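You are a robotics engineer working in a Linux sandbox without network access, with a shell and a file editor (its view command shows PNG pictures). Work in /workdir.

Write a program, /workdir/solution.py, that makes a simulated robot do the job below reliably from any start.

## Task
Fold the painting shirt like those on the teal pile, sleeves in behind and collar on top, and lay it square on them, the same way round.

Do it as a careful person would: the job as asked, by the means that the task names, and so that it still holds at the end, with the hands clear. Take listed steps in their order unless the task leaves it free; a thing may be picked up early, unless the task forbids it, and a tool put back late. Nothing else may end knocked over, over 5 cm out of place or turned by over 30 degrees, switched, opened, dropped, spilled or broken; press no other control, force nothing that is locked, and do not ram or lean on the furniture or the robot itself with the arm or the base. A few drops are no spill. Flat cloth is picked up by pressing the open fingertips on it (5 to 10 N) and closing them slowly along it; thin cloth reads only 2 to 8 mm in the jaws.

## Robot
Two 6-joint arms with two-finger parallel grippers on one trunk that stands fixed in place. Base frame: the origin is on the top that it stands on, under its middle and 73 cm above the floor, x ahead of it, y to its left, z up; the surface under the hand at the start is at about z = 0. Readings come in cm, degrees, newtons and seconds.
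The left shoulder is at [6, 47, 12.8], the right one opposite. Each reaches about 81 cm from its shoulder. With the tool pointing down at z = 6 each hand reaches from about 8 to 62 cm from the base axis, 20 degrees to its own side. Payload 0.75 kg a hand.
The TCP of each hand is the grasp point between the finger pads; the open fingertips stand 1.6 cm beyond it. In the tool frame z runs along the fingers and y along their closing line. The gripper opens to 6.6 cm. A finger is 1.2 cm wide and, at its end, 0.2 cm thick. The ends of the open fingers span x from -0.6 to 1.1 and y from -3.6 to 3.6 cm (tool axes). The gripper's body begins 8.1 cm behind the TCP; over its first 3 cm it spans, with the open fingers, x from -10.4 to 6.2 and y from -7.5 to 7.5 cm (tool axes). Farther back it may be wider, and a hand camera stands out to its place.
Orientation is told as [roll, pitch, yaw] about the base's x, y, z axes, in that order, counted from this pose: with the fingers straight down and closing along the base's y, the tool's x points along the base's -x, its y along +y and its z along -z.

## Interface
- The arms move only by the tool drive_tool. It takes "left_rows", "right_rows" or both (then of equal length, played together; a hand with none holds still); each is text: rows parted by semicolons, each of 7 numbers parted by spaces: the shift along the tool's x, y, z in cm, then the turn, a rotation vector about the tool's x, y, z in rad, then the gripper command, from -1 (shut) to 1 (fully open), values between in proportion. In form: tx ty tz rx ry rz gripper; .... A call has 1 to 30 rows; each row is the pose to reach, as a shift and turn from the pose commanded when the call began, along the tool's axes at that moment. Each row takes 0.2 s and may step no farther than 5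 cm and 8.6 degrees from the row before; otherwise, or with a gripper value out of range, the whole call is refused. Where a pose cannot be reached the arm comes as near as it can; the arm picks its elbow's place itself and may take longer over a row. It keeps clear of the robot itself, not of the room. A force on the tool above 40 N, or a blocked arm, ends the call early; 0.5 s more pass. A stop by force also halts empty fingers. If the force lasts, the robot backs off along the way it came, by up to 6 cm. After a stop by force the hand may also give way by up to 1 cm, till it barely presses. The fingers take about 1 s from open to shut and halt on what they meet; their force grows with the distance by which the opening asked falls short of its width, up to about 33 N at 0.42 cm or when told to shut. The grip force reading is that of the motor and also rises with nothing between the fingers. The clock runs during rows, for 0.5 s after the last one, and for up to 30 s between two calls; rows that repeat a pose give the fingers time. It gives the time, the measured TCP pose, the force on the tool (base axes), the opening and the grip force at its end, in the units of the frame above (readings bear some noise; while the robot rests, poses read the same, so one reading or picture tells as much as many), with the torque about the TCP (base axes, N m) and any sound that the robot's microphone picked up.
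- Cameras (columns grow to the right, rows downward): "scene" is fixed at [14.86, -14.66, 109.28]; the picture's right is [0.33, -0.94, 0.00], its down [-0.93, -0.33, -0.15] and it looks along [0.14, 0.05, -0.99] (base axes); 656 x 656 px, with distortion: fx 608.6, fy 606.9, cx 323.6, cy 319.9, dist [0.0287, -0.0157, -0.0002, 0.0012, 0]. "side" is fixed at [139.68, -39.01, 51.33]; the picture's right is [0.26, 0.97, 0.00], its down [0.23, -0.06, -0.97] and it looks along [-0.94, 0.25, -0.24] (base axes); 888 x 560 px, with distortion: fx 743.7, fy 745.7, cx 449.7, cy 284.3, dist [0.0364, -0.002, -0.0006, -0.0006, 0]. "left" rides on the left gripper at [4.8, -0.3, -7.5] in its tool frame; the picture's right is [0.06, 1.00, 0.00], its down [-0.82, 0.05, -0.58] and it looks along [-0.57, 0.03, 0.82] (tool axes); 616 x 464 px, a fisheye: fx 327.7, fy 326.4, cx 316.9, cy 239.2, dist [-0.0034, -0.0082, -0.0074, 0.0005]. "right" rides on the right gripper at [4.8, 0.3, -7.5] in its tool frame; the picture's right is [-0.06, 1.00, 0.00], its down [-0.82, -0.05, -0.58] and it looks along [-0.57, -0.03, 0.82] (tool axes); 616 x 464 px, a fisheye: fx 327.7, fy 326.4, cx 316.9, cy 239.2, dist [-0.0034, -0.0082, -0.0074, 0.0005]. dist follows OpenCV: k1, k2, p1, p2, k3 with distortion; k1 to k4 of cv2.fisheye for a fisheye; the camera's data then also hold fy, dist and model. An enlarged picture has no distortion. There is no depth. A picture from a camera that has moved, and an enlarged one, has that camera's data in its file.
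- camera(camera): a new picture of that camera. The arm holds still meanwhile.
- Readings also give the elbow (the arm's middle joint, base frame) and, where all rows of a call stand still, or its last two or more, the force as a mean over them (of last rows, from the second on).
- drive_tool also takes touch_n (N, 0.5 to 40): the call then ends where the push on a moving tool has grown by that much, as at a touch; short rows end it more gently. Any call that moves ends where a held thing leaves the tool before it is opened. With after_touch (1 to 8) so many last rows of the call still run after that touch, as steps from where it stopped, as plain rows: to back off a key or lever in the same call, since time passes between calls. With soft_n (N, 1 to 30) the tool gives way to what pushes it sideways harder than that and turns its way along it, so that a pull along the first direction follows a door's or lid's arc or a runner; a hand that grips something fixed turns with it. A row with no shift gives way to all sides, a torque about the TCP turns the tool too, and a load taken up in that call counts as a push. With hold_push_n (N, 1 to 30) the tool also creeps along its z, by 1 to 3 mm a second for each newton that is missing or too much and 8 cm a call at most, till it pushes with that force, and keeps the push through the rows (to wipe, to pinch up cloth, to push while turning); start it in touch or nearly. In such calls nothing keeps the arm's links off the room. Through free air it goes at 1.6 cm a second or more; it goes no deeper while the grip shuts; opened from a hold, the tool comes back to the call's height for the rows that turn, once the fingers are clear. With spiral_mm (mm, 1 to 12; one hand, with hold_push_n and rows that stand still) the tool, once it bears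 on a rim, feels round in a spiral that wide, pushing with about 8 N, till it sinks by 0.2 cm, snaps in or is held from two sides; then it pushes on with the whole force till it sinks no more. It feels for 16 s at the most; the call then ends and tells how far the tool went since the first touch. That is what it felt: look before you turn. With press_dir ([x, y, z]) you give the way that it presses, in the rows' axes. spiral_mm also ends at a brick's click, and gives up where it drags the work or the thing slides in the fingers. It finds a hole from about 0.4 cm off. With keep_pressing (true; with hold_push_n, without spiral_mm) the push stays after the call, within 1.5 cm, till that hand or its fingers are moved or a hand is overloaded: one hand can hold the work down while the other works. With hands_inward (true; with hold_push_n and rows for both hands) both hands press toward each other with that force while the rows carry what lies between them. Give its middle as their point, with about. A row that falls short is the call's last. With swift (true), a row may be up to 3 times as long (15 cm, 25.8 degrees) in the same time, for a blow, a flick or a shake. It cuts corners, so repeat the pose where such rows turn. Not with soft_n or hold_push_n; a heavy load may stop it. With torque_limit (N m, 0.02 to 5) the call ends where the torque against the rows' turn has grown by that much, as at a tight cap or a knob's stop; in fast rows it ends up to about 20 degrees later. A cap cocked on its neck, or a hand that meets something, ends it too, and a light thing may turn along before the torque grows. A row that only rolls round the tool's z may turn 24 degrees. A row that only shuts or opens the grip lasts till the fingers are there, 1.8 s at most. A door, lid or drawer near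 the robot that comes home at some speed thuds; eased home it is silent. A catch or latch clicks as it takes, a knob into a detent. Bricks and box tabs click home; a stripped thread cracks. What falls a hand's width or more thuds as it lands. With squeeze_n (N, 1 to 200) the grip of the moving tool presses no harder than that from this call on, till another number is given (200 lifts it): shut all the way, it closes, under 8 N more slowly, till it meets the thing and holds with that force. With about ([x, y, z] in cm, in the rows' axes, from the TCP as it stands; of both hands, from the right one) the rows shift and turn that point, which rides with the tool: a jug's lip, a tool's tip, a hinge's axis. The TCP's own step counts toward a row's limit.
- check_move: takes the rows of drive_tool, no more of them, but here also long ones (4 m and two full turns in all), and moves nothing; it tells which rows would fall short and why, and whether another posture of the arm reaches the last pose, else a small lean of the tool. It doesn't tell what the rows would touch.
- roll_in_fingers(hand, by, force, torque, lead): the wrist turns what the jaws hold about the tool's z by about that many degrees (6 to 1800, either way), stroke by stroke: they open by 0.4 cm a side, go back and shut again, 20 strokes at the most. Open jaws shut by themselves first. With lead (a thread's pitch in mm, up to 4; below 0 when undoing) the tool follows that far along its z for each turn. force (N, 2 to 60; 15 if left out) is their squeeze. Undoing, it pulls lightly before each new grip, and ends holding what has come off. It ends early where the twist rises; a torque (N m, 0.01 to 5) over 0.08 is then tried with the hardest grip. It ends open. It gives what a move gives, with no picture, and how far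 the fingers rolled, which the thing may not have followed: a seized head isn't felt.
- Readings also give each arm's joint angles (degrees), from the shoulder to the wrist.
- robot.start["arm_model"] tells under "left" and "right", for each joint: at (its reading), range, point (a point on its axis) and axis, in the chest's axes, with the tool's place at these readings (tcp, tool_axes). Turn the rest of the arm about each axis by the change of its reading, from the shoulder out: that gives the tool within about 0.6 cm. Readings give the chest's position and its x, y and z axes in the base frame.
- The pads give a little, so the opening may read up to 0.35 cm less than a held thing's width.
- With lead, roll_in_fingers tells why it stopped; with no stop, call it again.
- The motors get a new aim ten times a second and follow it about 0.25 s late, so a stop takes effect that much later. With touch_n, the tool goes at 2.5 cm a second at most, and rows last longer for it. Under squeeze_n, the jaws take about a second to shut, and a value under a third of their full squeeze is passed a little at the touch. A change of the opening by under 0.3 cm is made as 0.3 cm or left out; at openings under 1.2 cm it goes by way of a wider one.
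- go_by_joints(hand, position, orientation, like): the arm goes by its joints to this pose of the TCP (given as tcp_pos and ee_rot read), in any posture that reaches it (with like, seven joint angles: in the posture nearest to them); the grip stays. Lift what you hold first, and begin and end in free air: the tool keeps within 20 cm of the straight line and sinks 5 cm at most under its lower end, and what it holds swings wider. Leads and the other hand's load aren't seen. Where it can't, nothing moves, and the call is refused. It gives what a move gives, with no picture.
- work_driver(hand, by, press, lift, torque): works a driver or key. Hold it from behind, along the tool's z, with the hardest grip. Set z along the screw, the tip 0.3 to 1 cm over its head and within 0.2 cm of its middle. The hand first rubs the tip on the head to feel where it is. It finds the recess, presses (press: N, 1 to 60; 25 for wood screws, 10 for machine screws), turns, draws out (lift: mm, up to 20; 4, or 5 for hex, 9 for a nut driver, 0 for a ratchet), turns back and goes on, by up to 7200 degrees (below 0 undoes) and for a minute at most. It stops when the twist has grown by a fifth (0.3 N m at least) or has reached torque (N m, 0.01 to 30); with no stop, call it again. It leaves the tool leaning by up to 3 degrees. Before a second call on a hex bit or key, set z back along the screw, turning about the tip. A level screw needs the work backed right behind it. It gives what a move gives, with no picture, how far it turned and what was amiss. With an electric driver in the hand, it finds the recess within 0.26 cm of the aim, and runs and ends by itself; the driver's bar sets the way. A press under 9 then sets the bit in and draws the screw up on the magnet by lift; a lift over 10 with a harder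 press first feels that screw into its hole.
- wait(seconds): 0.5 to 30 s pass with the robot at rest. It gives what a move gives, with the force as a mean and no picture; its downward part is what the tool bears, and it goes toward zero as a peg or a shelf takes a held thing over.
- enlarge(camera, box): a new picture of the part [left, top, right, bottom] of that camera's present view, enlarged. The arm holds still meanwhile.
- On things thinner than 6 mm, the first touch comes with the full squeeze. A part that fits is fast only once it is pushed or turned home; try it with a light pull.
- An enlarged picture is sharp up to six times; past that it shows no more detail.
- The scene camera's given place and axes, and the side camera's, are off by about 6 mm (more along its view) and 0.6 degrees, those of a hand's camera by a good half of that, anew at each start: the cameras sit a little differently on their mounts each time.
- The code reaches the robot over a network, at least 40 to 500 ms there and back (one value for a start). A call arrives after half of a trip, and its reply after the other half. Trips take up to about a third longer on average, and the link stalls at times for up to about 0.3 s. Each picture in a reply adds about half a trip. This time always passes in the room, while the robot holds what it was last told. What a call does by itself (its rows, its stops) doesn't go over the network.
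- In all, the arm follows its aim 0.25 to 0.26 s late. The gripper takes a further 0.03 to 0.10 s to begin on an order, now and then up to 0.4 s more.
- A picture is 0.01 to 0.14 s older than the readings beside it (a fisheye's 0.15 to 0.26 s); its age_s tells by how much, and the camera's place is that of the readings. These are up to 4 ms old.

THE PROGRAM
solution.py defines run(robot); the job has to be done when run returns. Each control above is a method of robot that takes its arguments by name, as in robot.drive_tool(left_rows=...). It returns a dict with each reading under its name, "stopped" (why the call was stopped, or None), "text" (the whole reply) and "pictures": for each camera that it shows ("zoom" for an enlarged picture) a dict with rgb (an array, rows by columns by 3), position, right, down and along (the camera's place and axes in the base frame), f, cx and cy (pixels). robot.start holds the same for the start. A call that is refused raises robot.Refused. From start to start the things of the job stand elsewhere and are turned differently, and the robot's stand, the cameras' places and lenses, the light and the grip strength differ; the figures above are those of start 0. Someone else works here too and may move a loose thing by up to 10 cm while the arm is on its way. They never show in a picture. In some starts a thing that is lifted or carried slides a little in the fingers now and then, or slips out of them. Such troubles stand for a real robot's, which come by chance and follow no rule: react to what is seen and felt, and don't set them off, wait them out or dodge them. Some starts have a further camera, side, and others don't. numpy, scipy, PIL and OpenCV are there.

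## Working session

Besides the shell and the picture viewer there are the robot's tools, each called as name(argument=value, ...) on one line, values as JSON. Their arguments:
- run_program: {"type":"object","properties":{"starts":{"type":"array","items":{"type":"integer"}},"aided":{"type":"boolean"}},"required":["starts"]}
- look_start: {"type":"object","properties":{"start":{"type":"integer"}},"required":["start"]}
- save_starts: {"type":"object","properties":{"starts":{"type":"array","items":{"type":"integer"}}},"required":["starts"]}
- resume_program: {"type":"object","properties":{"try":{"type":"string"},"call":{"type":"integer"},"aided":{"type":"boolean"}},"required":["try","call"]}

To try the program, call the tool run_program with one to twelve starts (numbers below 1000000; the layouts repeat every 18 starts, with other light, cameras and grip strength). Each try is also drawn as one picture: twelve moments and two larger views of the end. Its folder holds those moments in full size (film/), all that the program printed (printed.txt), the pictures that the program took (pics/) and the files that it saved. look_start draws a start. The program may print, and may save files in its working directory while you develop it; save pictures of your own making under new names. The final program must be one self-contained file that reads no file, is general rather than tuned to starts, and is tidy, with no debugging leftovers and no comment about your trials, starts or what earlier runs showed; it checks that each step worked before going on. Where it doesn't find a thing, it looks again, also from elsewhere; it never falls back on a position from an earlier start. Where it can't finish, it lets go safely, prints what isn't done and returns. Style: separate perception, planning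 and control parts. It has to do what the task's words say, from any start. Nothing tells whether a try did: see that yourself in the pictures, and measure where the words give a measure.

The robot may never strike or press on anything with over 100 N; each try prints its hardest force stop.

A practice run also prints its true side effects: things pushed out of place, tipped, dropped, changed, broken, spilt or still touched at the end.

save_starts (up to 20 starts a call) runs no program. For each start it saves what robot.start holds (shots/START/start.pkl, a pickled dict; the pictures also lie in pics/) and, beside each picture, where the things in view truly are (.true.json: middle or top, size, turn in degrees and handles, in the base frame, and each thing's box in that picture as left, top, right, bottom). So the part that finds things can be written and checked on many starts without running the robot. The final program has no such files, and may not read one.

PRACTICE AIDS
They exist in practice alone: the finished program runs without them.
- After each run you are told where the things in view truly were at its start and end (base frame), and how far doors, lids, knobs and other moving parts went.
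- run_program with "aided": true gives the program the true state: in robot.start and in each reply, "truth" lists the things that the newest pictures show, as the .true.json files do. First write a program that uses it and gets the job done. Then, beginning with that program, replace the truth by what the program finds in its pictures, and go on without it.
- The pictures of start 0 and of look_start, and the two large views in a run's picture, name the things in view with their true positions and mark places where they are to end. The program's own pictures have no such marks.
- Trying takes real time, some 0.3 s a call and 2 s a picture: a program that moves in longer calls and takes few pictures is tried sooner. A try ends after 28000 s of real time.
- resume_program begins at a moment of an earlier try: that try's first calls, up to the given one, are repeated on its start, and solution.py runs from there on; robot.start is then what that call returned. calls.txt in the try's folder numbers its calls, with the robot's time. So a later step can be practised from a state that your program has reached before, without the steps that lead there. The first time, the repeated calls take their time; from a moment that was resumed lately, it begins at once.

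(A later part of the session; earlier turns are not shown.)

```bash
cd /workdir && cat dev/s2_see.py
```

```text
# ---------------------------------------------------------------------------
# Perception: pictures and top views
# ---------------------------------------------------------------------------

CELL = 0.25
CORNER = np.array([-8.0, -50.0])
GRID = CORNER + CELL * np.stack(np.meshgrid(np.arange(296), np.arange(496), indexing="ij"), axis=-1)


def lifted(points, z):
    points = np.asarray(points, float)
    return np.concatenate([points, np.full(points.shape[:-1] + (1,), z)], axis=-1)


def project(camera, points):
    """The column and row at which each point shows; far outside the picture if it doesn't."""
    offset = np.asarray(points, float) - camera["position"]
    x, y, z = (offset @ np.asarray(camera[axis], float) for axis in ("right", "down", "along"))
    k = camera.get("dist")
    if camera.get("model") == "fisheye":
        radius = np.hypot(x, y) + 1e-9
        angle = np.arctan2(radius, z)
        scale = angle * np.polyval([k[3], k[2], k[1], k[0], 1.0], angle ** 2) / radius
        u, v, shown = x * scale, y * scale, angle < 1.0
    else:
        u, v = x / np.maximum(z, 1.0), y / np.maximum(z, 1.0)
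        square = u * u + v * v
        shown = (z > 1.0) & (square < 2.0)
        if k is not None:
            scale = np.polyval([k[4], k[1], k[0], 1.0], square)
            u, v = (u * scale + 2 * k[2] * u * v + k[3] * (square + 2 * u * u),
                    v * scale + 2 * k[3] * u * v + k[2] * (square + 2 * v * v))
    pixels = np.stack([camera["f"] * u + camera["cx"], camera.get("fy", camera["f"]) * v + camera["cy"]], axis=-1)
    return np.where(shown[..., None], pixels, -1e4)


def in_picture(camera, pixels, margin=2.0):
    """Which pixels lie in the picture and, for a hand's camera, beside or between its open fingers."""
    rows, columns = camera["rgb"].shape[:2]
    shown = np.all((pixels > margin) & (pixels < np.array([columns, rows]) - 1.0 - margin), axis=-1)
    if camera.get("model") == "fisheye":
        aside, below = np.abs(pixels[..., 0] - camera["cx"]), pixels[..., 1] - camera["cy"]
        shown &= (below + margin < np.clip(0.4 * aside - 104.0, -74.0, -15.0)) | (aside + margin < 58.0 + 0.16 * below)
    return shown


def at_pixels(image, pixels):
    return ndimage.map_coordinates(image, [pixels[..., 1], pixels[..., 0]], order=1, mode="nearest")


def adjusted(camera, error):
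    """The camera shifted by error[:3] and turned by error[3:] (degrees)."""
    turn = turn_matrix(np.radians(error[3:]))
    return {**camera, "position": np.asarray(camera["position"], float) + error[:3],
            **{axis: turn @ np.asarray(camera[axis], float) for axis in ("right", "down", "along")}}


def colours(camera):
    """How much greener, bluer and brighter than the wooden top each pixel is, as logarithms."""
    logs = np.log(cv2.GaussianBlur(np.asarray(camera["rgb"], np.float32), (0, 0), 0.8) + 2.0)
    pixels = project(camera, lifted(GRID[40:220:2, 20:420:2], 0.0))
    columns, rows = pixels[in_picture(camera, pixels)].astype(int).T
    table = logs[rows, columns] if len(rows) > 200 else logs.reshape(-1, 3)
    wood = table[(table[:, 0] > table[:, 2] + 0.2) & (table[:, 1] > table[:, 2] + 0.05)]
    logs = logs - np.median(wood if len(wood) > 50 else table, axis=0)
    return logs[..., 1] - logs[..., 0], logs[..., 2] - logs[..., 0], logs.mean(axis=-1)


def disc(radius):
    size = 2 * int(round(radius / CELL)) + 1
    return cv2.getStructuringElement(cv2.MORPH_ELLIPSE, (size, size))


def grown(mask, by):
    """The mask with its edge moved out by so many cm, or in if by is negative."""
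    operation = cv2.dilate if by > 0 else cv2.erode
    return operation(mask.astype(np.uint8), disc(abs(by))) > 0


def signed_distance(mask):
    """The distance to the mask's edge in cells, negative inside."""
    return np.where(mask, 0.5 - ndimage.distance_transform_edt(mask), ndimage.distance_transform_edt(~mask) - 0.5)


def sample(field, points):
    cells = (np.asarray(points, float) - CORNER) / CELL
    return ndimage.map_coordinates(np.asarray(field, np.float32), np.moveaxis(cells, -1, 0), order=1, mode="nearest")


def outline(mask, smoothing=0.3):
    """The mask's edge as evenly spaced points, counterclockwise."""
    contours, _ = cv2.findContours(mask.astype(np.uint8), cv2.RETR_EXTERNAL, cv2.CHAIN_APPROX_NONE)
    points = CORNER + CELL * max(contours, key=len)[:, 0, ::-1]
    points = ndimage.gaussian_filter1d(points, smoothing / CELL, axis=0, mode="wrap")
    following = np.roll(points, -1, axis=0)
    if np.sum(points[:, 0] * following[:, 1] - points[:, 1] * following[:, 0]) < 0:
        points = points[::-1]
    points = np.vstack([points, points[:1]])
    walked = np.concatenate([[0.0], np.cumsum(np.linalg.norm(np.diff(points, axis=0), axis=1))])
    return np.column_stack([np.interp(np.arange(0.0, walked[-1], CELL), walked, points[:, k]) for k in (0, 1)])


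@dataclass
class TopView:
    """The table as seen from straight above, true to scale at one height."""
    cloth: np.ndarray
    seen: np.ndarray
    petals: np.ndarray
    shade: np.ndarray

    @classmethod
    def of(cls, camera, z):
        pixels = project(camera, lifted(GRID, z))
        shown = in_picture(camera, pixels)
        green, blue, bright = (at_pixels(channel, pixels) for channel in colours(camera))
        purple = grown(grown(shown & (green < -0.2) & (blue > 0.1) & (bright > -1.6), -0.25), 0.25)
        white = shown & (green < 0.32) & (blue > 0.3) & (bright > -0.1) & grown(purple, 3.5)
        flower = purple | white
        cloth = (shown & (green > 0.32) & (blue > 0.4)) | flower
        cloth |= grown(grown(cloth, 0.5), -0.5) & grown(flower, 1.0)
        holes, count = ndimage.label(~cloth)
        cloth |= (np.bincount(holes.ravel()) * CELL ** 2 < 12.0)[holes]
        robot = grown(grown(~cloth & (bright < -0.55) & (blue > 0.08), -0.5), 0.75)
        return cls(cloth, shown & (cloth | ~robot), purple.astype(float) - white, bright)

    def filled_in(self, other):
        gaps = ~grown(self.seen, -0.5) & other.seen
        return TopView(*(np.where(gaps, getattr(other, name), getattr(self, name))
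                         for name in ("cloth", "seen", "petals", "shade")))

    def shirt(self, pile=None):
        """The largest stretch of cloth that isn't the pile, or None."""
        cloth = self.cloth if pile is None else self.cloth & (outside(pile, PILE_HALF, GRID) > 2.2)
        pieces, count = ndimage.label(grown(grown(cloth, -0.25), 0.25))
        areas = np.bincount(pieces.ravel(), minlength=2)[1:] * CELL ** 2
        return pieces == 1 + np.argmax(areas) if areas.max() > 60.0 else None

    def cut_off(self, mask):
        """The points at which the mask runs out of sight."""
        return GRID[mask & grown(~self.seen & (np.linalg.norm(GRID, axis=-1) > 9.0), 0.5)]


def matched(camera, view, z):
    """The hand camera turned so that it shows the cloth's edge where the view has it."""
    edge = GRID[view.cloth & ~grown(view.cloth, -0.25) & grown(view.seen, -1.0)]
    points = lifted(edge, z)
    points = points[in_picture(camera, project(camera, points), 12.0)]
    if len(points) < 60:
        return camera
    green, blue, _ = colours(camera)
    distance = signed_distance(ndimage.binary_fill_holes((green > 0.32) & (blue > 0.4)))

    def misfit(error):
        off = at_pixels(distance, project(adjusted(camera, error), points)) / 3.0 + 0.3
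        return np.concatenate([np.arcsinh(off) / np.sqrt(1.0 + np.abs(off) / 4.0) * np.sqrt(60.0 / len(points)),
                               error[:3] / 0.4, error[3:] / 2.5])

    guesses = [np.array([0.0, 0.0, 0.0, x, y, 0.0]) for x, y in ((0, 0), (3, 3), (3, -3), (-3, 3), (-3, -3))]
    fits = [optimize.least_squares(misfit, guess, max_nfev=30,
                                   jac=lambda error: optimize.approx_fprime(error, misfit, 0.05))
            for guess in guesses]
    return adjusted(camera, min(fits, key=lambda fit: fit.cost).x)


def edge_shift(camera, mask, around, z, reach=3.5):
    """By how much the cloth under the fingers, as the hand's camera shows it, lies off the mask."""
    steps = CELL * np.arange(-28, 29)
    near = np.stack(np.meshgrid(steps, steps, indexing="ij"), axis=-1)
    pixels = project(camera, lifted(around + near, z))
    green, blue, bright = (at_pixels(channel, pixels) for channel in colours(camera))
    table = (np.abs(green) < 0.16) & (blue < 0.25) & (bright > -0.8)
    shown = (((green > 0.32) & (blue > 0.4)).astype(float) - table) * in_picture(camera, pixels)
    shown *= np.exp(-np.sum(near ** 2, axis=-1) / 40.0) * CELL ** 2
    steps = CELL * np.arange(-28 - int(reach / CELL), 29 + int(reach / CELL))
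    wide = np.stack(np.meshgrid(steps, steps, indexing="ij"), axis=-1)
    known = np.tanh(-CELL * sample(signed_distance(mask), around + wide) / 0.3)
    score = cv2.matchTemplate(known.astype(np.float32), shown.astype(np.float32), cv2.TM_CCORR)
    shifts = -wide[28:-28, 28:-28]
    best = np.argmax(score - 0.3 * np.sum(shifts ** 2, axis=-1))
    return shifts.reshape(-1, 2)[best]


def find_fingertip(camera, tip, fingers):
    """The pixel of the shut fingers' point, looked for near where the readings put it, or None."""
    expected, behind = project(camera, [tip, tip - fingers])
    scale, way = np.linalg.norm(project(camera, tip + camera["right"]) - expected), unit(expected - behind)
    green, _, bright = colours(camera)
    rows, columns = np.nonzero((bright < -0.5) & (green < 0.32))
    pixels = np.column_stack([columns, rows]).astype(float)
    along, across = (pixels - expected) @ way / scale, (pixels - expected) @ [-way[1], way[0]] / scale
    near = (np.abs(across) < 3.2) & (np.abs(along) < 4.0)
    if near.sum() < 10 or abs(along[near].max()) > 3.2:
        return None
    point = near & (along > along[near].max() - 0.5)
    if np.ptp(across[point]) > 1.5:
        return None
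    return expected + scale * ((along[near].max() + 0.1) * way + across[point].mean() * np.array([-way[1], way[0]]))


def mounting_error(camera, tips, pixels):
    """How the camera truly sits, from the pixels at which it shows fingertips whose places are known."""
    def misfit(error):
        return np.concatenate([(project(adjusted(camera, error), tips) - pixels).ravel() / 2.0,
                               error[:3] / [0.5, 0.5, 0.8], error[3:] / 0.5])

    return optimize.least_squares(misfit, np.zeros(6), loss="soft_l1", f_scale=2.0).x


# ---------------------------------------------------------------------------
# Perception: the pile and the shirt
# ---------------------------------------------------------------------------

PILE_HALF = np.array([11.45, 9.45])
PILE_TOP = 4.2
PILE_FLOWER = 6.1

# Half the outline of the open shirt: down from the collar's tips, and out from its middle line.
HALF_SHIRT = np.array([(1.3, 0.0), (1.2, 2.3), (0.75, 4.3), (0.0, 5.3), (0.7, 5.9), (3.3, 13.9), (5.0, 18.0),
                       (10.5, 24.7), (18.9, 18.9), (16.8, 15.9), (42.9, 15.5)])
WHOLE_SHIRT = np.vstack([HALF_SHIRT[::-1], HALF_SHIRT[1:] * [1, -1]])
COLLAR_TIP, CUFF, HEM = HALF_SHIRT[3], HALF_SHIRT[7], HALF_SHIRT[-1]
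FOLD_LINE = 9.3


def outside(place, half, points):
    """How far points lie outside a rectangle with the given half sizes."""
    return np.linalg.norm(np.maximum(np.abs(place.local(points)) - half, 0.0), axis=-1)


def find_flowers(view):
    """Each flower print as (clearness, place), best first; the heading is only known up to quarter turns."""
    x, y = np.meshgrid(*[CELL * np.arange(-22, 23)] * 2, indexing="ij")
    ring = (np.hypot(x, y) > 1.5) & (np.hypot(x, y) < 4.8)
    wave = ring * np.exp(4j * np.arctan2(y, x)) / ring.sum()
    response = cv2.filter2D(view.petals, -1, wave.real) + 1j * cv2.filter2D(view.petals, -1, wave.imag)
    clearness = np.abs(response)
    flowers = []
    for cell in np.argwhere((clearness > 0.12) & (clearness == ndimage.maximum_filter(clearness, 33))):
        peak = (np.linalg.norm(GRID - GRID[tuple(cell)], axis=-1) < 1.5) * np.maximum(
            clearness - 0.8 * clearness[tuple(cell)], 0.0)
        middle = np.tensordot(peak, GRID, 2) / peak.sum()
        flowers.append((clearness[tuple(cell)], Place(middle, np.degrees(np.angle(response[tuple(cell)])) / 4)))
    return sorted(flowers, key=lambda flower: -flower[0])


def find_stack(view, near=None):
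    """The middle and heading of a folded shirt with its flower up, if given within reach of near; or None."""
    inner = np.array([(x, y) for x in np.linspace(-10, 10, 11) for y in np.linspace(-8, 8, 9)])
    best, best_score = None, 0.85
    for clearness, flower in find_flowers(view):
        for quarter in range(4):
            heading = wrapped(flower.heading + 90.0 * quarter)
            place = Place(flower.origin - PILE_FLOWER * direction(heading), heading)
            if near is not None and (place.differs(near)[0] > 16.0 or place.differs(near)[1] > 45.0):
                continue
            seen = sample(view.seen, place.points(inner))
            score = (sample(view.cloth, place.points(inner)) @ seen) / max(seen.sum(), 30.0) + 0.3 * clearness
            if score > best_score:
                best, best_score = place, score
    return best


def whole_flower(view, place):
    return sample(view.seen, place.points([(PILE_FLOWER + x, y) for x in (-3, 3) for y in (-3, 3)])).min() > 0.5


def resampled(line, distances):
    walked = np.concatenate([[0.0], np.cumsum(np.linalg.norm(np.diff(line, axis=0), axis=1))])
    return np.column_stack([np.interp(distances, walked, line[:, k]) for k in (0, 1)])


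@dataclass
class Neckline:
    """The collar on the cloth's outline; the place's heading points from it into the shirt."""
    place: Place
    misfit: float
    edge: np.ndarray

    def shoulder(self, side, along):
        """The point so far along the edge from the collar's middle, and the way out of the cloth there."""
        root = self.place.points(resampled(HALF_SHIRT, [8.0])[0] * [1, side])
        index = np.argmin(np.linalg.norm(self.edge - root, axis=1)) - int(round(side * (along - 8.0) / CELL))
        before, point, after = (self.edge[(index + step) % len(self.edge)] for step in (-7, 0, 7))
        return point, direction(bearing(after - before) - 90.0)


def find_neckline(mask, span=9.5):
    edge = outline(mask)
    steps = np.arange(-int(span / CELL), int(span / CELL) + 1)
    pieces = edge[(np.arange(len(edge))[:, None] + steps) % len(edge)] @ [1.0, 1j]
    best = None
    for stretch in (0.92, 1.0, 1.08):
        for depth in (1.0, 1.6):
            half = HALF_SHIRT[:7].copy()
            half[:3, 0] *= depth
            model = resampled(half * stretch, np.abs(steps) * CELL) * np.column_stack([np.ones(len(steps)), -np.sign(steps)])
            model = ndimage.gaussian_filter1d(model, 0.3 / CELL, axis=0, mode="nearest") @ [1.0, 1j]
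            weight = np.where(np.abs(steps) * CELL < 7.0, 1.0, 0.4)
            weight /= weight.sum()
            centred, middle = model - model @ weight, pieces @ weight
            turn = (pieces - middle[:, None]) @ (weight * np.conj(centred))
            turn /= np.abs(turn)
            misfit = np.sqrt(np.abs(pieces - middle[:, None] - turn[:, None] * centred) ** 2 @ weight)
            k = int(np.argmin(misfit))
            if best is None or misfit[k] < best.misfit:
                origin = middle[k] - turn[k] * (model @ weight)
                best = Neckline(Place(np.array([origin.real, origin.imag]), np.degrees(np.angle(turn[k]))),
                                misfit[k], edge)
    return best


def clean_shoulder(view, neckline, side):
    """How far from the collar's middle the shoulder runs straight, with no fold lying on it."""
    shade = ndimage.gaussian_filter(view.shade, 0.25 / CELL)
    strip = np.array([(-inward, aside) for inward in np.arange(0.9, 3.3, 0.25) for aside in np.arange(-1.0, 1.1, 0.25)])
    _, first = neckline.shoulder(side, 8.5)
    for along in np.arange(8.0, 17.1, 0.5):
        point, out = neckline.shoulder(side, along + 0.5)
        creased = np.ptp(sample(shade, Place(point, bearing(out)).points(strip))) > 0.45
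        if creased or out @ first < np.cos(np.radians(24.0)):
            return along - 0.5
    return 17.0


def outer_tips(mask):
    """The points that stick out of the cloth as (point, way out), those to the right and far from its middle first."""
    edge, middle = outline(mask, 0.5), GRID[mask].mean(axis=0)
    reach = np.linalg.norm(edge - middle, axis=1)
    peaks = np.flatnonzero(reach == ndimage.maximum_filter1d(reach, int(5.0 / CELL), mode="wrap"))
    peaks = sorted(peaks, key=lambda k: -reach[k] - 0.35 * (edge[k] - middle) @ [0.3, -0.95])
    return [(edge[k], unit(edge[k] - middle)) for k in peaks]


def edge_along(mask, start, way, limit=40.0):
    """How far from start the cloth ends in the given direction."""
    steps = np.arange(0.0, limit, 0.1)
    inside = np.flatnonzero(sample(mask, start + np.outer(steps, way)) > 0.4)
    return steps[inside[-1]] if len(inside) else 0.0


def polygon_mask(points):
    cells = np.round(16 * (np.asarray(points) - CORNER) / CELL).astype(np.int32)[:, ::-1]
    return cv2.fillPoly(np.zeros(GRID.shape[:2], np.uint8), [np.ascontiguousarray(cells)], 1, shift=4) > 0


def area(mask):
    return mask.sum() * CELL ** 2


@dataclass
class Spread:
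    """A shirt lying lengthwise; the place's origin is between the collar's tips and its heading toward the hem."""
    place: Place
    mask: np.ndarray

    def side(self, side, ahead):
        """How far out from the middle line the cloth reaches."""
        return edge_along(self.mask, self.place.point(ahead), direction(self.place.heading + 90.0 * side), 30.0)

    def top(self, left):
        return 12.0 - edge_along(self.mask, self.place.point(12.0, left), direction(self.place.heading + 180.0), 18.0)

    def hem(self, left):
        return 25.0 + edge_along(self.mask, self.place.point(25.0, left), direction(self.place.heading), 25.0)

    def cuff(self, side):
        """The sleeve's upper outer corner, in the shirt's own axes."""
        edge = self.place.local(outline(self.mask))
        return edge[np.argmax(edge @ [-0.2, side] - 100.0 * (edge[:, 0] > 24.0))]


def fit_shirt(view, mask, headings, folded=()):
    """Where the shirt's outline, without the sides that are folded in, fits the mask best."""
    distance, visible = CELL * signed_distance(mask), grown(view.seen, -1.0)
    model = resampled(np.vstack([WHOLE_SHIRT, WHOLE_SHIRT[:1]]), np.arange(0.0, 172.0, 1.0))
    for side in folded:
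        model = model[side * model[:, 1] < FOLD_LINE - 2.0]
    weight = np.where(np.abs(model[:, 1]) > 16.5, 0.2, np.where(model[:, 0] > 42.0, 0.4, 1.0))
    middle, own_middle = GRID[mask].mean(axis=0), np.array([21.0, -3.6 * sum(folded)])

    def misfit(guess):
        place = Place(guess[:2], guess[2])
        points = place.points(model)
        return np.append(weight * sample(distance, points) * (0.2 + 0.8 * sample(visible, points)),
                         np.maximum(np.linalg.norm(place.points(own_middle) - middle) - 5.0, 0.0) * np.ones(30))

    fits = [optimize.least_squares(misfit, [*Place(middle, heading).points(-own_middle), heading], loss="soft_l1",
                                   f_scale=0.5, x_scale=[1.0, 1.0, 3.0], max_nfev=30,
                                   jac=lambda guess: optimize.approx_fprime(guess, misfit, 0.1))
            for heading in headings]
    best = min(fits, key=lambda fit: fit.cost).x
    return Spread(Place(best[:2], wrapped(best[2])), mask)


def wrinkled(view, spread):
    """The area of the body on which light and shade show folds."""
    body = polygon_mask(spread.place.points([(6.0, -12.0), (6.0, 12.0), (38.0, 12.0), (38.0, -12.0)]))
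    ridges = ndimage.gaussian_filter(view.shade, 0.35 / CELL) - ndimage.gaussian_filter(view.shade, 1.2 / CELL)
    return area(body & grown(spread.mask, -2.5) & (np.abs(ridges) > 0.05))


def open_faults(view, spread):
    """What keeps the shirt from lying open, as shares of what can be put up with; the cuffs may be tucked under."""
    whole = polygon_mask(spread.place.points(WHOLE_SHIRT))
    ahead, out = np.moveaxis(spread.place.local(GRID), -1, 0)
    hem = max(np.median([spread.hem(left) for left in range(-12, 13, 2)]), HEM[0] - 3.5)
    missing = grown(whole, -1.0) & ~spread.mask & view.seen & (np.abs(out) < HEM[1]) & (ahead < hem - 1.0)
    return {"body": area(missing) / 12.0,
            "sleeves": max(CUFF[1] - side * spread.cuff(side)[1] for side in (1, -1)) / 7.0,
            "wrinkles": wrinkled(view, spread) / 25.0,
            "beyond": area(spread.mask & ~grown(whole, 1.5)) / 30.0}


def side_fold_faults(spread, side):
    rows = np.arange(5.0, 40.0, 1.0)
    edge = np.array([spread.side(side, row) for row in rows])
    slope, middle = np.polyfit(rows - 22.0, edge, 1)
    return {"off the line": abs(middle - FOLD_LINE) / 2.0, "askew": abs(slope) * 42.0 / 3.0,
            "uneven": np.abs(edge - middle - slope * (rows - 22.0)).max() / 1.8}


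def fit_strip(spread):
    """The shirt with its sides folded in, placed by its long edges and its collar."""
    rows = np.arange(6.0, 38.0, 1.0)
    middles = [(spread.side(1, row) - spread.side(-1, row)) / 2 for row in rows]
    slope, offset = np.polyfit(rows, middles, 1)
    strip = Spread(Place(spread.place.point(0.0, offset), spread.place.heading + np.degrees(np.arctan(slope))),
                   spread.mask)
    tips = np.mean([min(strip.top(side * out) for out in np.arange(3.0, 8.0, 0.25)) for side in (1, -1)])
    return Spread(Place(strip.place.point(tips), strip.place.heading), spread.mask)


def strip_faults(strip):
    sides = np.array([[strip.side(side, row) for row in np.arange(4.0, 40.0, 1.0)] for side in (1, -1)])
    width = np.median(sides.sum(axis=0))
    return {"width": abs(width - 2 * PILE_HALF[1]) / 2.2,
            "bulge": (sides.max() - width / 2) / 1.8,
            "dent": (width / 2 - sides.min()) / 3.0,
            "length": abs(np.median([strip.hem(out) for out in range(-6, 7)]) - HEM[0]) / 3.0}


@dataclass
class Packet:
    """A folded shirt; the place's origin is its middle and its heading points to the fold."""
    place: Place
    half: np.ndarray
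    sticking_out: float
    hollow: float
    flower: np.ndarray


def fit_packet(view, mask):
    flowers = [flower for _, flower in find_flowers(view) if sample(mask, [flower.origin])[0] > 0.5]
    if not flowers:
        return None
    flower, edge = flowers[0], outline(mask)
    guess = flower.heading + 90.0 * np.round((bearing(flower.origin - GRID[mask].mean(axis=0)) - flower.heading) / 90)
    fits = []
    for heading in guess + np.arange(-15.0, 15.1, 1.0):
        local = Place(flower.origin, heading).local(edge)
        low, high = np.percentile(local, [[3, 12], [88, 88]], axis=0)[:, [0, 1], [0, 1]]
        beyond = np.max(np.maximum(low - local, local - high), axis=1)
        fits.append((np.mean(np.minimum(np.abs(beyond), 1.5)), heading, low, high, beyond))
    _, heading, low, high, beyond = min(fits, key=lambda fit: fit[0])
    place = Place(Place(flower.origin, heading).points((low + high) / 2), wrapped(heading))
    return Packet(place, (high - low) / 2 + 0.1, beyond.max(), -beyond.min(), place.local(flower.origin))


def packet_faults(packet):
    return {"length": abs(packet.half[0] - PILE_HALF[0]) / 1.1, "width": abs(packet.half[1] - PILE_HALF[1]) / 1.1,
            "sticking out": packet.sticking_out / 1.5, "hollow": packet.hollow / 3.5,
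            "off the middle": abs(packet.flower[1]) / 2.0}
```

```bash
cd /workdir && cat dev/s3_control.py dev/dbg.py; cat dev/lg.sh; cat dev/b.py
```

```text
# ---------------------------------------------------------------------------
# Control: arm geometry
# ---------------------------------------------------------------------------

SHOULDER = {hand: np.array([6.0, 47.0 * SIDE[hand], 12.8]) for hand in HANDS}
TOOL_DOWN = np.diag([-1.0, 1.0, -1.0])
WRIST_TO_TCP = 20.0
WRIST_REACH = 57.0
WRIST_ROLL = 163.0
FINGERTIP = 1.6
FULL_OPENING = 6.6
ARM_LENGTH = 60.6
COLUMN_CLEARANCE = 19.0
PARKED = {"left": (29.0, 56.0, 31.0), "right": (30.0, -48.0, 28.0)}
EXTRA_LEANS = np.array([(x, y) for x in range(-90, 91, 2) for y in range(-90, 91, 2) if np.hypot(x, y) <= 90], float)


@dataclass
class Pose:
    position: np.ndarray
    axes: np.ndarray

    def shifted(self, shift):
        return Pose(self.position + np.asarray(shift, float), self.axes)

    def toward(self, other, share):
        turn = Rotation.from_matrix(self.axes.T @ other.axes).as_rotvec()
        return Pose(self.position + share * (other.position - self.position),
                    self.axes @ turn_matrix(share * turn))

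    def angle_to(self, other):
        return np.degrees(Rotation.from_matrix(self.axes.T @ other.axes).magnitude())

    @property
    def tip(self):
        return self.position + FINGERTIP * self.axes[:, 2]

    @property
    def yaw(self):
        """The turn about the vertical that remains once the lean is taken out."""
        upright = Rotation.align_vectors([[0, 0, -1.0]], [self.axes[:, 2]])[0].as_matrix() @ self.axes
        return bearing(-upright[:2, 0])

    @property
    def lean(self):
        return np.degrees(np.arccos(np.clip(-self.axes[2, 2], -1.0, 1.0))) * unit(self.axes[:2, 2])


def outward(hand, point):
    return unit(np.asarray(point, float)[:2] - SHOULDER[hand][:2])


def tool_pose(tip, yaw, lean=(0.0, 0.0)):
    """The pose with the fingertips at tip, closing across yaw, and pointing lean degrees off straight down."""
    axes = turn_matrix(np.radians([lean[1], -lean[0], 0.0])) @ turn_matrix([0, 0, np.radians(yaw)]) @ TOOL_DOWN
    return Pose(np.asarray(tip, float) - FINGERTIP * axes[:, 2], axes)


def pointing(leans):
    """The direction of the fingers for each lean."""
    angle = np.radians(np.linalg.norm(leans, axis=-1, keepdims=True))
    return np.concatenate([np.radians(leans) * np.sinc(angle / np.pi), -np.cos(angle)], axis=-1)


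def within_reach(hand, tip, fingers, spare=0.0):
    """For each finger direction, whether the wrist is neither too far out, too near the robot nor bent too far."""
    wrist = np.asarray(tip, float) - (WRIST_TO_TCP + FINGERTIP) * fingers
    arm = wrist - SHOULDER[hand]
    length, span = np.linalg.norm(arm, axis=1), np.linalg.norm(arm[:, :2], axis=1)
    aside = SIDE[hand] * wrist[:, 1]
    clear = wrist[:, 0] > 17.8 - 0.25 * aside
    slope = np.arctan2(span, arm[:, 2]) + np.arccos(np.minimum(length / ARM_LENGTH, 1.0))
    bend = np.sin(slope) * np.sum(arm[:, :2] * fingers[:, :2], axis=1) / span + np.cos(slope) * fingers[:, 2]
    body = np.asarray(tip, float) - 11.0 * fingers - SHOULDER[hand]
    clear &= np.linalg.norm(body[:, :2], axis=1) > COLUMN_CLEARANCE
    return clear & (length > 16.0) & (length < WRIST_REACH - spare) & (bend > np.cos(np.radians(118.0)))


def leaning_pose(hand, tip, yaw, lean=(0.0, 0.0), level=False):
    """tool_pose with the least further lean that the arm needs, or None; level keeps the fingertips equally high."""
    way = bearing(outward(hand, tip))
    yaw = way + np.clip(yaw - way if abs(yaw - way) < 215.0 else wrapped(yaw - way), -WRIST_ROLL, WRIST_ROLL)
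    leans = np.asarray(lean, float) + EXTRA_LEANS
    cost = np.linalg.norm(EXTRA_LEANS, axis=1)
    if level:
        askew = np.abs(leans @ direction(yaw + 90.0))
        cost = np.where((askew < 12.0) & (np.linalg.norm(leans, axis=1) < 52.0), cost + 6.0 * askew, np.inf)
    cost[~within_reach(hand, tip, pointing(leans))] = np.inf
    best = np.argmin(cost)
    return tool_pose(tip, yaw, leans[best]) if np.isfinite(cost[best]) else None


def hand_pose(hand, tip, yaw, lean=(0.0, 0.0), level=False):
    pose = leaning_pose(hand, tip, yaw, lean, level)
    if pose is None:
        raise Setback(f"the {hand} hand can't reach {np.round(tip, 1)}")
    return pose


def jaw_yaw(hand, point, closing, near=None):
    """The yaw, nearest to near or to the arm's own direction, at which the jaws close along the given line."""
    near = bearing(outward(hand, point)) if near is None else near
    return near + wrapped(bearing(closing) + 90.0 - near, 180.0)


# ---------------------------------------------------------------------------
# Control: motion
# ---------------------------------------------------------------------------

class Arms:
    """Moves the hands along paths given in the base frame."""

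    ROWS_PER_CALL = 30
    TURN_PER_ROW = 8.0
    PRESS_DEPTH = 0.6
    LOOK_HEIGHT = 4.5
    FIRM_GRIP = 0.205

    def __init__(self, robot):
        self.robot = robot
        self.reading = robot.start if "time" in robot.start else robot.wait(seconds=0.5)
        self.offset = {hand: np.zeros(3) for hand in HANDS}
        self.aim = {hand: self.pose(hand) for hand in HANDS}
        self.jaws = {hand: self.opening(hand) if self.opening(hand) > 1.5 else 0.0 for hand in HANDS}

    def pose(self, hand):
        turn = Rotation.from_euler("xyz", self.reading[f"{hand}_ee_rot"], degrees=True)
        return Pose(self.reading[f"{hand}_tcp_pos"] - self.offset[hand], turn.as_matrix() @ TOOL_DOWN)

    def register(self, hand, shift):
        """Notes by how much this hand's readings are off from the top view, where it now works."""
        self.aim[hand] = self.aim[hand].shifted(self.offset[hand] - at_height(shift, 0.0))
        self.offset[hand] = at_height(shift, 0.0)

    def reachable(self, hand, pose):
        """The pose itself, or the same fingertips with the lean that the arm needs."""
        tip = pose.tip + self.offset[hand]
        if within_reach(hand, tip, pose.axes[None, :, 2], spare=-1.5)[0]:
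            return pose
        leaning = leaning_pose(hand, tip, pose.yaw, pose.lean)
        return pose if leaning is None else leaning.shifted(-self.offset[hand])

    def opening(self, hand):
        return self.reading[f"{hand}_opening"]

    def drive(self, steps, **options):
        """One call with a list of (pose, jaw opening) for each hand; returns how many of the rows were run."""
        rows = {}
        for hand, sequence in steps.items():
            start = self.aim[hand]
            rows[f"{hand}_rows"] = "; ".join(
                " ".join(f"{value:.4f}" for value in (
                    *start.axes.T @ (pose.position - start.position),
                    *Rotation.from_matrix(start.axes.T @ pose.axes).as_rotvec(),
                    2.0 * jaws / FULL_OPENING - 1.0))
                for pose, jaws in sequence)
        self.reading = self.robot.drive_tool(**rows, **options)
        short = re.search(r"(\w+) hand out of reach.*?row (\d+)", self.reading["text"])
        done = int(short[2]) if short else len(next(iter(steps.values())))
        for hand, sequence in steps.items():
            pose, self.jaws[hand] = sequence[done - 1]
            self.aim[hand] = self.pose(hand) if self.reading["stopped"] or (short and short[1] == hand) else pose
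        return done

    def subdivided(self, stops, step):
        """The stops, each a pose for every hand, with as many more between them as rows of that length need."""
        last, rows = self.aim, []
        for stop in stops:
            count = int(np.ceil(max(max(np.linalg.norm(pose.position - last[hand].position) / step,
                                        last[hand].angle_to(pose) / self.TURN_PER_ROW, 1.0)
                                    for hand, pose in stop.items()) - 1e-6))
            rows += [{hand: last[hand].toward(pose, (k + 1) / count) for hand, pose in stop.items()}
                     for k in range(count)]
            last = stop
        return rows

    def follow(self, paths, step=4.0, jaws=None, **options):
        """Runs through equally long lists of poses, one list a hand, at about step cm a row."""
        stops = self.subdivided([dict(zip(paths, poses)) for poses in zip(*paths.values())], step)
        stops = [{hand: self.reachable(hand, pose) for hand, pose in stop.items()} for stop in stops]
        shortfalls = 0
        while stops:
            stops = self.subdivided(stops, min(step + 1.5, 4.9))
            rows = stops[:self.ROWS_PER_CALL]
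            done = self.drive({hand: [(row[hand], self.jaws[hand] if jaws is None else jaws) for row in rows]
                               for hand in paths}, **options)
            shortfalls += done < len(rows)
            if self.reading["stopped"] or shortfalls > 6:
                raise Setback(self.reading["stopped"] or "the way is out of reach")
            stops = stops[done:]

    def move(self, poses, **options):
        self.follow({hand: [pose] for hand, pose in poses.items()}, **options)

    def set_jaws(self, hands, opening, rows=1, **options):
        self.drive({hand: [(self.aim[hand], self.jaws[hand] + (opening - self.jaws[hand]) * (k + 1) / rows)
                           for k in range(rows)] for hand in hands}, **options)

    def settle(self, poses):
        """Takes out what the soft joints leave of the way, sideways; returns the poses to ask for."""
        return {hand: pose.shifted(0.8 * (pose.position - self.pose(hand).position) * [1, 1, 0])
                for hand, pose in poses.items()}

    def arrive(self, paths, **options):
        """Follows the paths and then makes up for what the hands have fallen short by."""
        self.follow(paths, **options)
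        self.move(self.settle({hand: path[-1] for hand, path in paths.items()}))

    def pinch(self, pinches, push=6.0):
        """Presses the open fingertips on the cloth and shuts them along it; returns where they took hold."""
        poses = {hand: pinch.pose for hand, pinch in pinches.items()}
        opening = max(pinch.opening for pinch in pinches.values())
        self.move({hand: pose.shifted([0, 0, 3.0]) for hand, pose in poses.items()}, step=1.5, jaws=opening)
        self.move({hand: pose.shifted([0, 0, 1.0]) for hand, pose in self.settle(poses).items()}, step=1.5)
        self.set_jaws(poses, opening, 5, hold_push_n=push)
        grips = {hand: Pose(self.pose(hand).position - at_height(pinch.out * opening / 2, 0.0), pinch.pose.axes)
                 for hand, pinch in pinches.items()}
        done = self.drive({hand: [(self.aim[hand].shifted(at_height(-pinch.out * share * opening / 2, 0.0)),
                                   opening * (1 - share)) for share in (0.25, 0.5, 0.75, 1.0)]
                           for hand, pinch in pinches.items()}, hold_push_n=push)
        if done < 4 or self.reading["stopped"]:
            self.set_jaws(poses, 0.0, 2)
        else:
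            for hand in poses:
                sunk = self.pose(hand).position[2] - self.PRESS_DEPTH - self.aim[hand].position[2]
                self.aim[hand] = self.aim[hand].shifted([0, 0, sunk])
        if not all(self.holds(hand) and self.opening(hand) > self.FIRM_GRIP for hand in poses):
            raise Missed("the jaws took too little cloth")
        return grips

    def slide(self, paths, push=4.0):
        """Presses the fingertips on the cloth at the paths' first poses and takes it along them."""
        self.hover({hand: path[0] for hand, path in paths.items()}, 1.2, jaws=1.5)
        self.set_jaws(paths, 1.5, 6, hold_push_n=push)
        self.drive({hand: [(pose.shifted([0, 0, 1.2]), 1.5) for pose in path[1:]] for hand, path in paths.items()},
                   hold_push_n=push)
        self.move({hand: self.aim[hand].shifted([0, 0, 8.0]) for hand in paths}, step=2.5)

    def holds(self, hand):
        return self.jaws[hand] == 0.0 and 0.07 < self.opening(hand) < 2.0

    def check_grips(self, hands):
        for hand in hands:
            if not self.holds(hand):
                raise Setback(f"the cloth has slipped out of the {hand} hand")

    def release(self, strokes, opening=2.2, rise=8.0):
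        """Opens the jaws, strokes the pinched edge flat along the given shifts and lifts the hands."""
        self.set_jaws(strokes, opening, 2)
        self.follow({hand: [hand_pose(hand, self.aim[hand].tip + at_height(stroke, up), self.aim[hand].yaw,
                                      self.aim[hand].lean) for up in (0.3, rise)]
                     for hand, stroke in strokes.items()}, step=2.0)

    def go(self, hand, pose):
        """Goes by the joints through free air, which also makes the commanded pose a known one again."""
        self.register(hand, (0.0, 0.0))
        turn = Rotation.from_matrix(pose.axes @ TOOL_DOWN).as_euler("xyz", degrees=True)
        way = bearing(outward(hand, pose.position))
        posture = [-way, 0.0, 0.0, 90.0, 0.0, 70.0, wrapped(pose.yaw - way)]
        try:
            self.reading = self.robot.go_by_joints(hand=hand, position=pose.position.tolist(),
                                                   orientation=turn.tolist(), like=[float(a) for a in posture])
        except self.robot.Refused as refusal:
            raise Setback(str(refusal)) from refusal
        self.aim[hand] = self.pose(hand) if self.reading["stopped"] else pose

    def hover(self, poses, height, jaws=FULL_OPENING):
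        """Brings the hands over the poses, and down to that height above them."""
        for hand, pose in sorted(poses.items(), key=lambda item: item[1].tip[0]):
            self.go(hand, hand_pose(hand, at_height(pose.tip, 14.0), pose.yaw, pose.lean))
        self.follow({hand: [pose.shifted([0, 0, height + 5.0]), pose.shifted([0, 0, height])]
                     for hand, pose in poses.items()}, step=3.0, jaws=jaws)

    def park(self, hands=HANDS):
        """Takes the hands out of the way; first the one that is farther out, as the other would run into it."""
        for hand in sorted(hands, key=lambda hand: -self.aim[hand].position[0]):
            pose = hand_pose(hand, PARKED[hand], 0.0)
            if np.linalg.norm(self.aim[hand].position - pose.position) > 0.1:
                self.go(hand, pose)
# ---- dev only
import time, json, traceback, pickle
_LIMIT=2100; _T0 = time.time(); _S={'n':0,'im':None,'cams':[],'truth':{}}
def LOG(*a):
    with open('log.txt','a') as f: print(*a,file=f)
def F(v,n=1): return str(np.round(np.asarray(v,float),n).tolist()).replace(' ','')
def FD(d): return ' '.join('%s %.2f'%kv for kv in d.items())
def PL(p): return 'None' if p is None else F([*p.origin,p.heading])
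def after(owner,name,fn,before=None):
    g=globals(); f=g[name] if owner is None else getattr(owner,name)
    def w(*a,**k):
        if before: before(*a,**k)
        r=f(*a,**k); fn(r,*a,**k); return r
    if owner is None: g[name]=w
    else: setattr(owner,name,w)
def _drive(t,self,steps,**o):
    LOG('    drive #%d t%.1f n%d'%(_S['n'],self.reading['time'],len(next(iter(steps.values())))),o.get('hold_push_n',''),*['%s tip%s err%s F%s o%.2f'%(h[0],F(self.pose(h).tip),F(self.pose(h).position-s[-1][0].position),F(self.reading[h+'_contact_force'],0),self.opening(h)) for h,s in steps.items()],self.reading['stopped'] or '',*[l for l in self.reading['text'].splitlines() if 'out of reach' in l])
after(Arms,'drive',_drive)
after(Arms,'go',lambda r,s,h,p: s.reading['stopped'] and LOG('  GO stopped',h,F(p.tip),s.reading['stopped']))
def _ortho(cam,z):
    px=project(cam,lifted(GRID,z)); im=cv2.remap(np.ascontiguousarray(cam['rgb'][...,::-1]),px[...,0].astype('f4'),px[...,1].astype('f4'),cv2.INTER_LINEAR); im[~in_picture(cam,px)]=0; return im
_of=TopView.of.__func__
def _of2(cls,cam,z):
    im=_ortho(cam,z)
    if cam.get('model')=='fisheye': g=_S['im'].sum(2)==0; _S['im'][g]=im[g]
    else: _S['im']=im; _S['name']='v%03d_%s.png'%(_S['n'],_S.get('step','')); _S['marks']=[]
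    _save(); return _of(cls,cam,z)
TopView.of=classmethod(_of2)
def _save():
    im=cv2.resize(_S['im'],None,fx=2,fy=2)
    for P,c in _S['marks']:
        q=((np.atleast_2d(P)-CORNER)/CELL*2+0.5)[:,::-1].round().astype(np.int32)
        cv2.polylines(im,[q],False,c,1) if len(q)>1 else cv2.circle(im,tuple(int(v) for v in q[0]),2,c,-1)
    cv2.imwrite(_S['name'],im[::-1,::-1])
def MARK(P,c=(0,0,255)):
    if _S['im'] is not None: _S['marks'].append((np.asarray(P,float),c)); _save()
def RECT(p,h,c=(0,0,255)): MARK(p.points(h*np.array([[1,1],[1,-1],[-1,-1],[-1,1],[1,1]])),c)
def TP(): return [F([*t['centre'][:2],t['yaw']-90]) for k,t in sorted(_S['truth'].items()) if 'folded' in k]
def TS():
    t=_S['truth'].get('teal painting shirt'); return '' if not t else 'true mid%s corners%s neck%s top%s open%s'%(F(t['centre']),F(t['own_corners']),F(t['neck']),t['top_z'],t['lies_open'])
after(None,'mounting_error',lambda r,c,t,p: LOG('calib',len(t),F(r,2),'raw',F(p-project(c,t)),'res',F(p-project(adjusted(c,r),t))))
after(None,'matched',lambda r,c,v,z: LOG('  wrist shift',F(r['position']-c['position']),'turn %.1f'%np.degrees(np.arccos(min(1,np.dot(unit(r['along']),unit(c['along'])))))))
after(Eyes,'stack',lambda r,*a,**k: (LOG('stack',PL(r),'true',TP()),r and RECT(r,PILE_HALF)))
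after(Eyes,'shirt',lambda r,*a,**k: LOG('look #%d area %.0f'%(_S['n'],area(r[1])),TS()))
after(None,'find_neckline',lambda r,*a,**k: LOG('neck',PL(r.place),'%.2f'%r.misfit))
def _shift(r,cam,mask,around,z):
    LOG('  shift',F(r,2)); st=np.arange(7,-7,-0.07); near=np.stack(np.meshgrid(st,st,indexing='ij'),-1); px=project(cam,lifted(around+near,z))
    im=cv2.remap(np.ascontiguousarray(cam['rgb'][...,::-1]),px[...,0].astype('f4'),px[...,1].astype('f4'),cv2.INTER_LINEAR); im[~in_picture(cam,px)]//=2
    for d,c in ((0*r,(255,0,0)),(r,(0,0,255))):
        m=(sample(mask,around+near-d)>0.5).astype('u1'); im[cv2.dilate(m,np.ones((2,2),'u1'))>m]=c
    cv2.imwrite('w%03d_%s.png'%(_S['n'],_S.get('step','')),im)
after(None,'edge_shift',_shift)
after(None,'clean_shoulder',lambda r,v,n,s: LOG('  clean',s,r))
after(None,'open_faults',lambda r,v,s: LOG('OPEN',FD(r)))
after(None,'fit_shirt',lambda r,v,m,h,f=(): (LOG('FIT',PL(r.place),'cuffs',F([r.cuff(1),r.cuff(-1)])),MARK(r.place.points(WHOLE_SHIRT),(0,200,255))))
def _edges(s): return ' '.join(F([s.side(d,a) for a in (5,10,16,22,28,34,40)]) for d in (1,-1))
after(None,'side_fold_faults',lambda r,s,d: LOG('SIDE',FD(r),_edges(s)))
after(None,'strip_faults',lambda r,s: (LOG('STRIP',PL(s.place),FD(r),_edges(s)),MARK(s.place.points([(0,0),(42.9,0)]))))
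after(None,'packet_faults',lambda r,p: (LOG('PACKET',PL(p.place),F(2*p.half),FD(r)),RECT(p.place,p.half)))
after(None,'plan_pushes',lambda r,*a,**k: LOG('pushes',r and ' | '.join('w%d s%d l%.0f t%.0f c%.1f ->%s'%(wrapped(p.way-p.slant),p.slant,p.length,p.turn,p.contact,PL(p.place())) for p in r)))
after(Arms,'pinch',lambda r,s,p,**k: LOG('  pinched',*['%s%s want%s o%.2f'%(h[0],F(g.tip),F(p[h].spot),s.opening(h)) for h,g in r.items()]),lambda s,p,**k: [MARK([q.spot,q.spot+q.out*q.opening],(255,0,0)) for q in p.values()])
def _step(n):
    def b(s,*a,**k): _S['step']=n; LOG('==',n,'#%d t%.0f real %.0f'%(_S['n'],s.arms.reading['time'],time.time()-_T0))
    after(Job,n,lambda *a,**k: None,b)
for _n in STEPS if 'STEPS' in globals() else ('draw_apart','lay_out','fold_side','slide_shirt','let_go','fold_in_half','dock_pile','lay_on_pile','return_pile'):
    if hasattr(Job,_n): _step(_n)
def REL():
    t=_S['truth'].get('teal painting shirt'); p=_S['truth'].get('folded teal shirtTrue')
    if not t or not p: return ''
    P=Place(np.array(p['centre'][:2]),p['yaw']-90); L=lambda q: F(P.local(np.array(q)[...,:2]))
    return 'REL mid%s hem%s cuffs%s neck%s top%s'%(L(t['centre']),L(t['own_corners'][:2]),L(t['own_corners'][2:]),L(t['neck']),t['top_z'])
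def _peek(s):
    _S['step']='peek'; TopView.of(adjusted(s.eyes.picture('scene'),s.eyes.error),1.5 if s.arms.aim['left'].tip[2]<4 else 6.0); RECT(s.pile,PILE_HALF); MARK(s.arms.pose('left').tip[:2]); LOG('peek grip',F(s.pile.local(s.arms.pose('left').tip[:2])),REL())
Job.peek=_peek
def _above(s,name):
    s.arms.park(); s.arms.go('left',viewing_pose('left',s.pile.origin)); s.arms.set_jaws(['left'],6.6); c=s.eyes.picture('left'); s.arms.park()
    _S['im']=_ortho(c,6.0); _S['name']='v%03d_%s.png'%(_S['n'],name); _S['marks']=[]; _save(); LOG(name,REL())
after(Job,'return_pile',lambda r,s: _above(s,'final'),lambda s: _above(s,'laid'))
class Spy:
    def __init__(s,r): s._r=r; s.start=r.start; s.Refused=r.Refused
    def __getattr__(s,k):
        f=getattr(s._r,k)
        def g(**kw):
            if time.time()-_T0>_LIMIT: raise KeyboardInterrupt
            r=f(**kw); _S['n']+=1
            for t in r.get('truth') or []: _S['truth'][t['name']+(str(t['centre'][2]>2) if 'folded' in t['name'] else '')]=t
            return r
        return g
_run=run
def run(robot):
    robot=Spy(robot)
    try: experiment(robot) if 'experiment' in globals() else _run(robot)
    except BaseException as e:
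        LOG(traceback.format_exc()); print('EXC',repr(e)[:200])
    LOG('END #%d real %.0f'%(_S['n'],time.time()-_T0))
#!/bin/bash
# lg.sh RUN from-pattern starts...
r=$1; p=$2; shift; shift
for s in "$@"; do echo "### $s"; sed -n "/$p/,\$p" /workdir/runs/${r}_start$s/log.txt | grep -v "drive #\|calib\|wrist shift\|^look\|^  File\|^    \|^Traceback\|^$" | sed 's/ real [0-9]*//' | cut -c1-${W:-170}; done
"""b.py RUN pattern [index] [box]: montage of one top view per start of a batch -> dev/m1.png"""
import sys,glob,cv2,numpy as np,os,re
run,pat=sys.argv[1],sys.argv[2]; idx=int(sys.argv[3]) if len(sys.argv)>3 else -1
x0,x1,y0,y1=[float(v) for v in os.environ.get('B','0,58,-34,42').split(',')]; k=float(os.environ.get('S',0.62)); C=int(os.environ.get('C',4))
only=os.environ.get('ONLY'); ims=[]
for d in sorted(glob.glob('/workdir/runs/%s_start*'%run),key=lambda d:int(re.findall(r'start(\d+)',d)[0])):
    s=re.findall(r'start(\d+)',d)[0]
    if only and s not in only.split(','): continue
    f=sorted(glob.glob(d+'/v*%s*.png'%pat))
    try: fs=f if idx==99 else [f[idx]]
    except IndexError: continue
    for f in fs:
        im=cv2.imread(f); H,W=im.shape[:2]
        im=im[int(H-(x1+8)*8):int(H-(x0+8)*8),int(W-(y1+50)*8):int(W-(y0+50)*8)]; im=cv2.resize(im,None,fx=k,fy=k,interpolation=cv2.INTER_AREA)
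        cv2.putText(im,s+' '+os.path.basename(f)[:-4],(3,14),0,0.45,(255,255,255),2); cv2.putText(im,s+' '+os.path.basename(f)[:-4],(3,14),0,0.45,(0,0,0),1); ims.append(im)
while len(ims)%C: ims.append(0*ims[0])
cv2.imwrite('/workdir/dev/m1.png',np.vstack([np.hstack(ims[i:i+C]) for i in range(0,len(ims),C)]))
```

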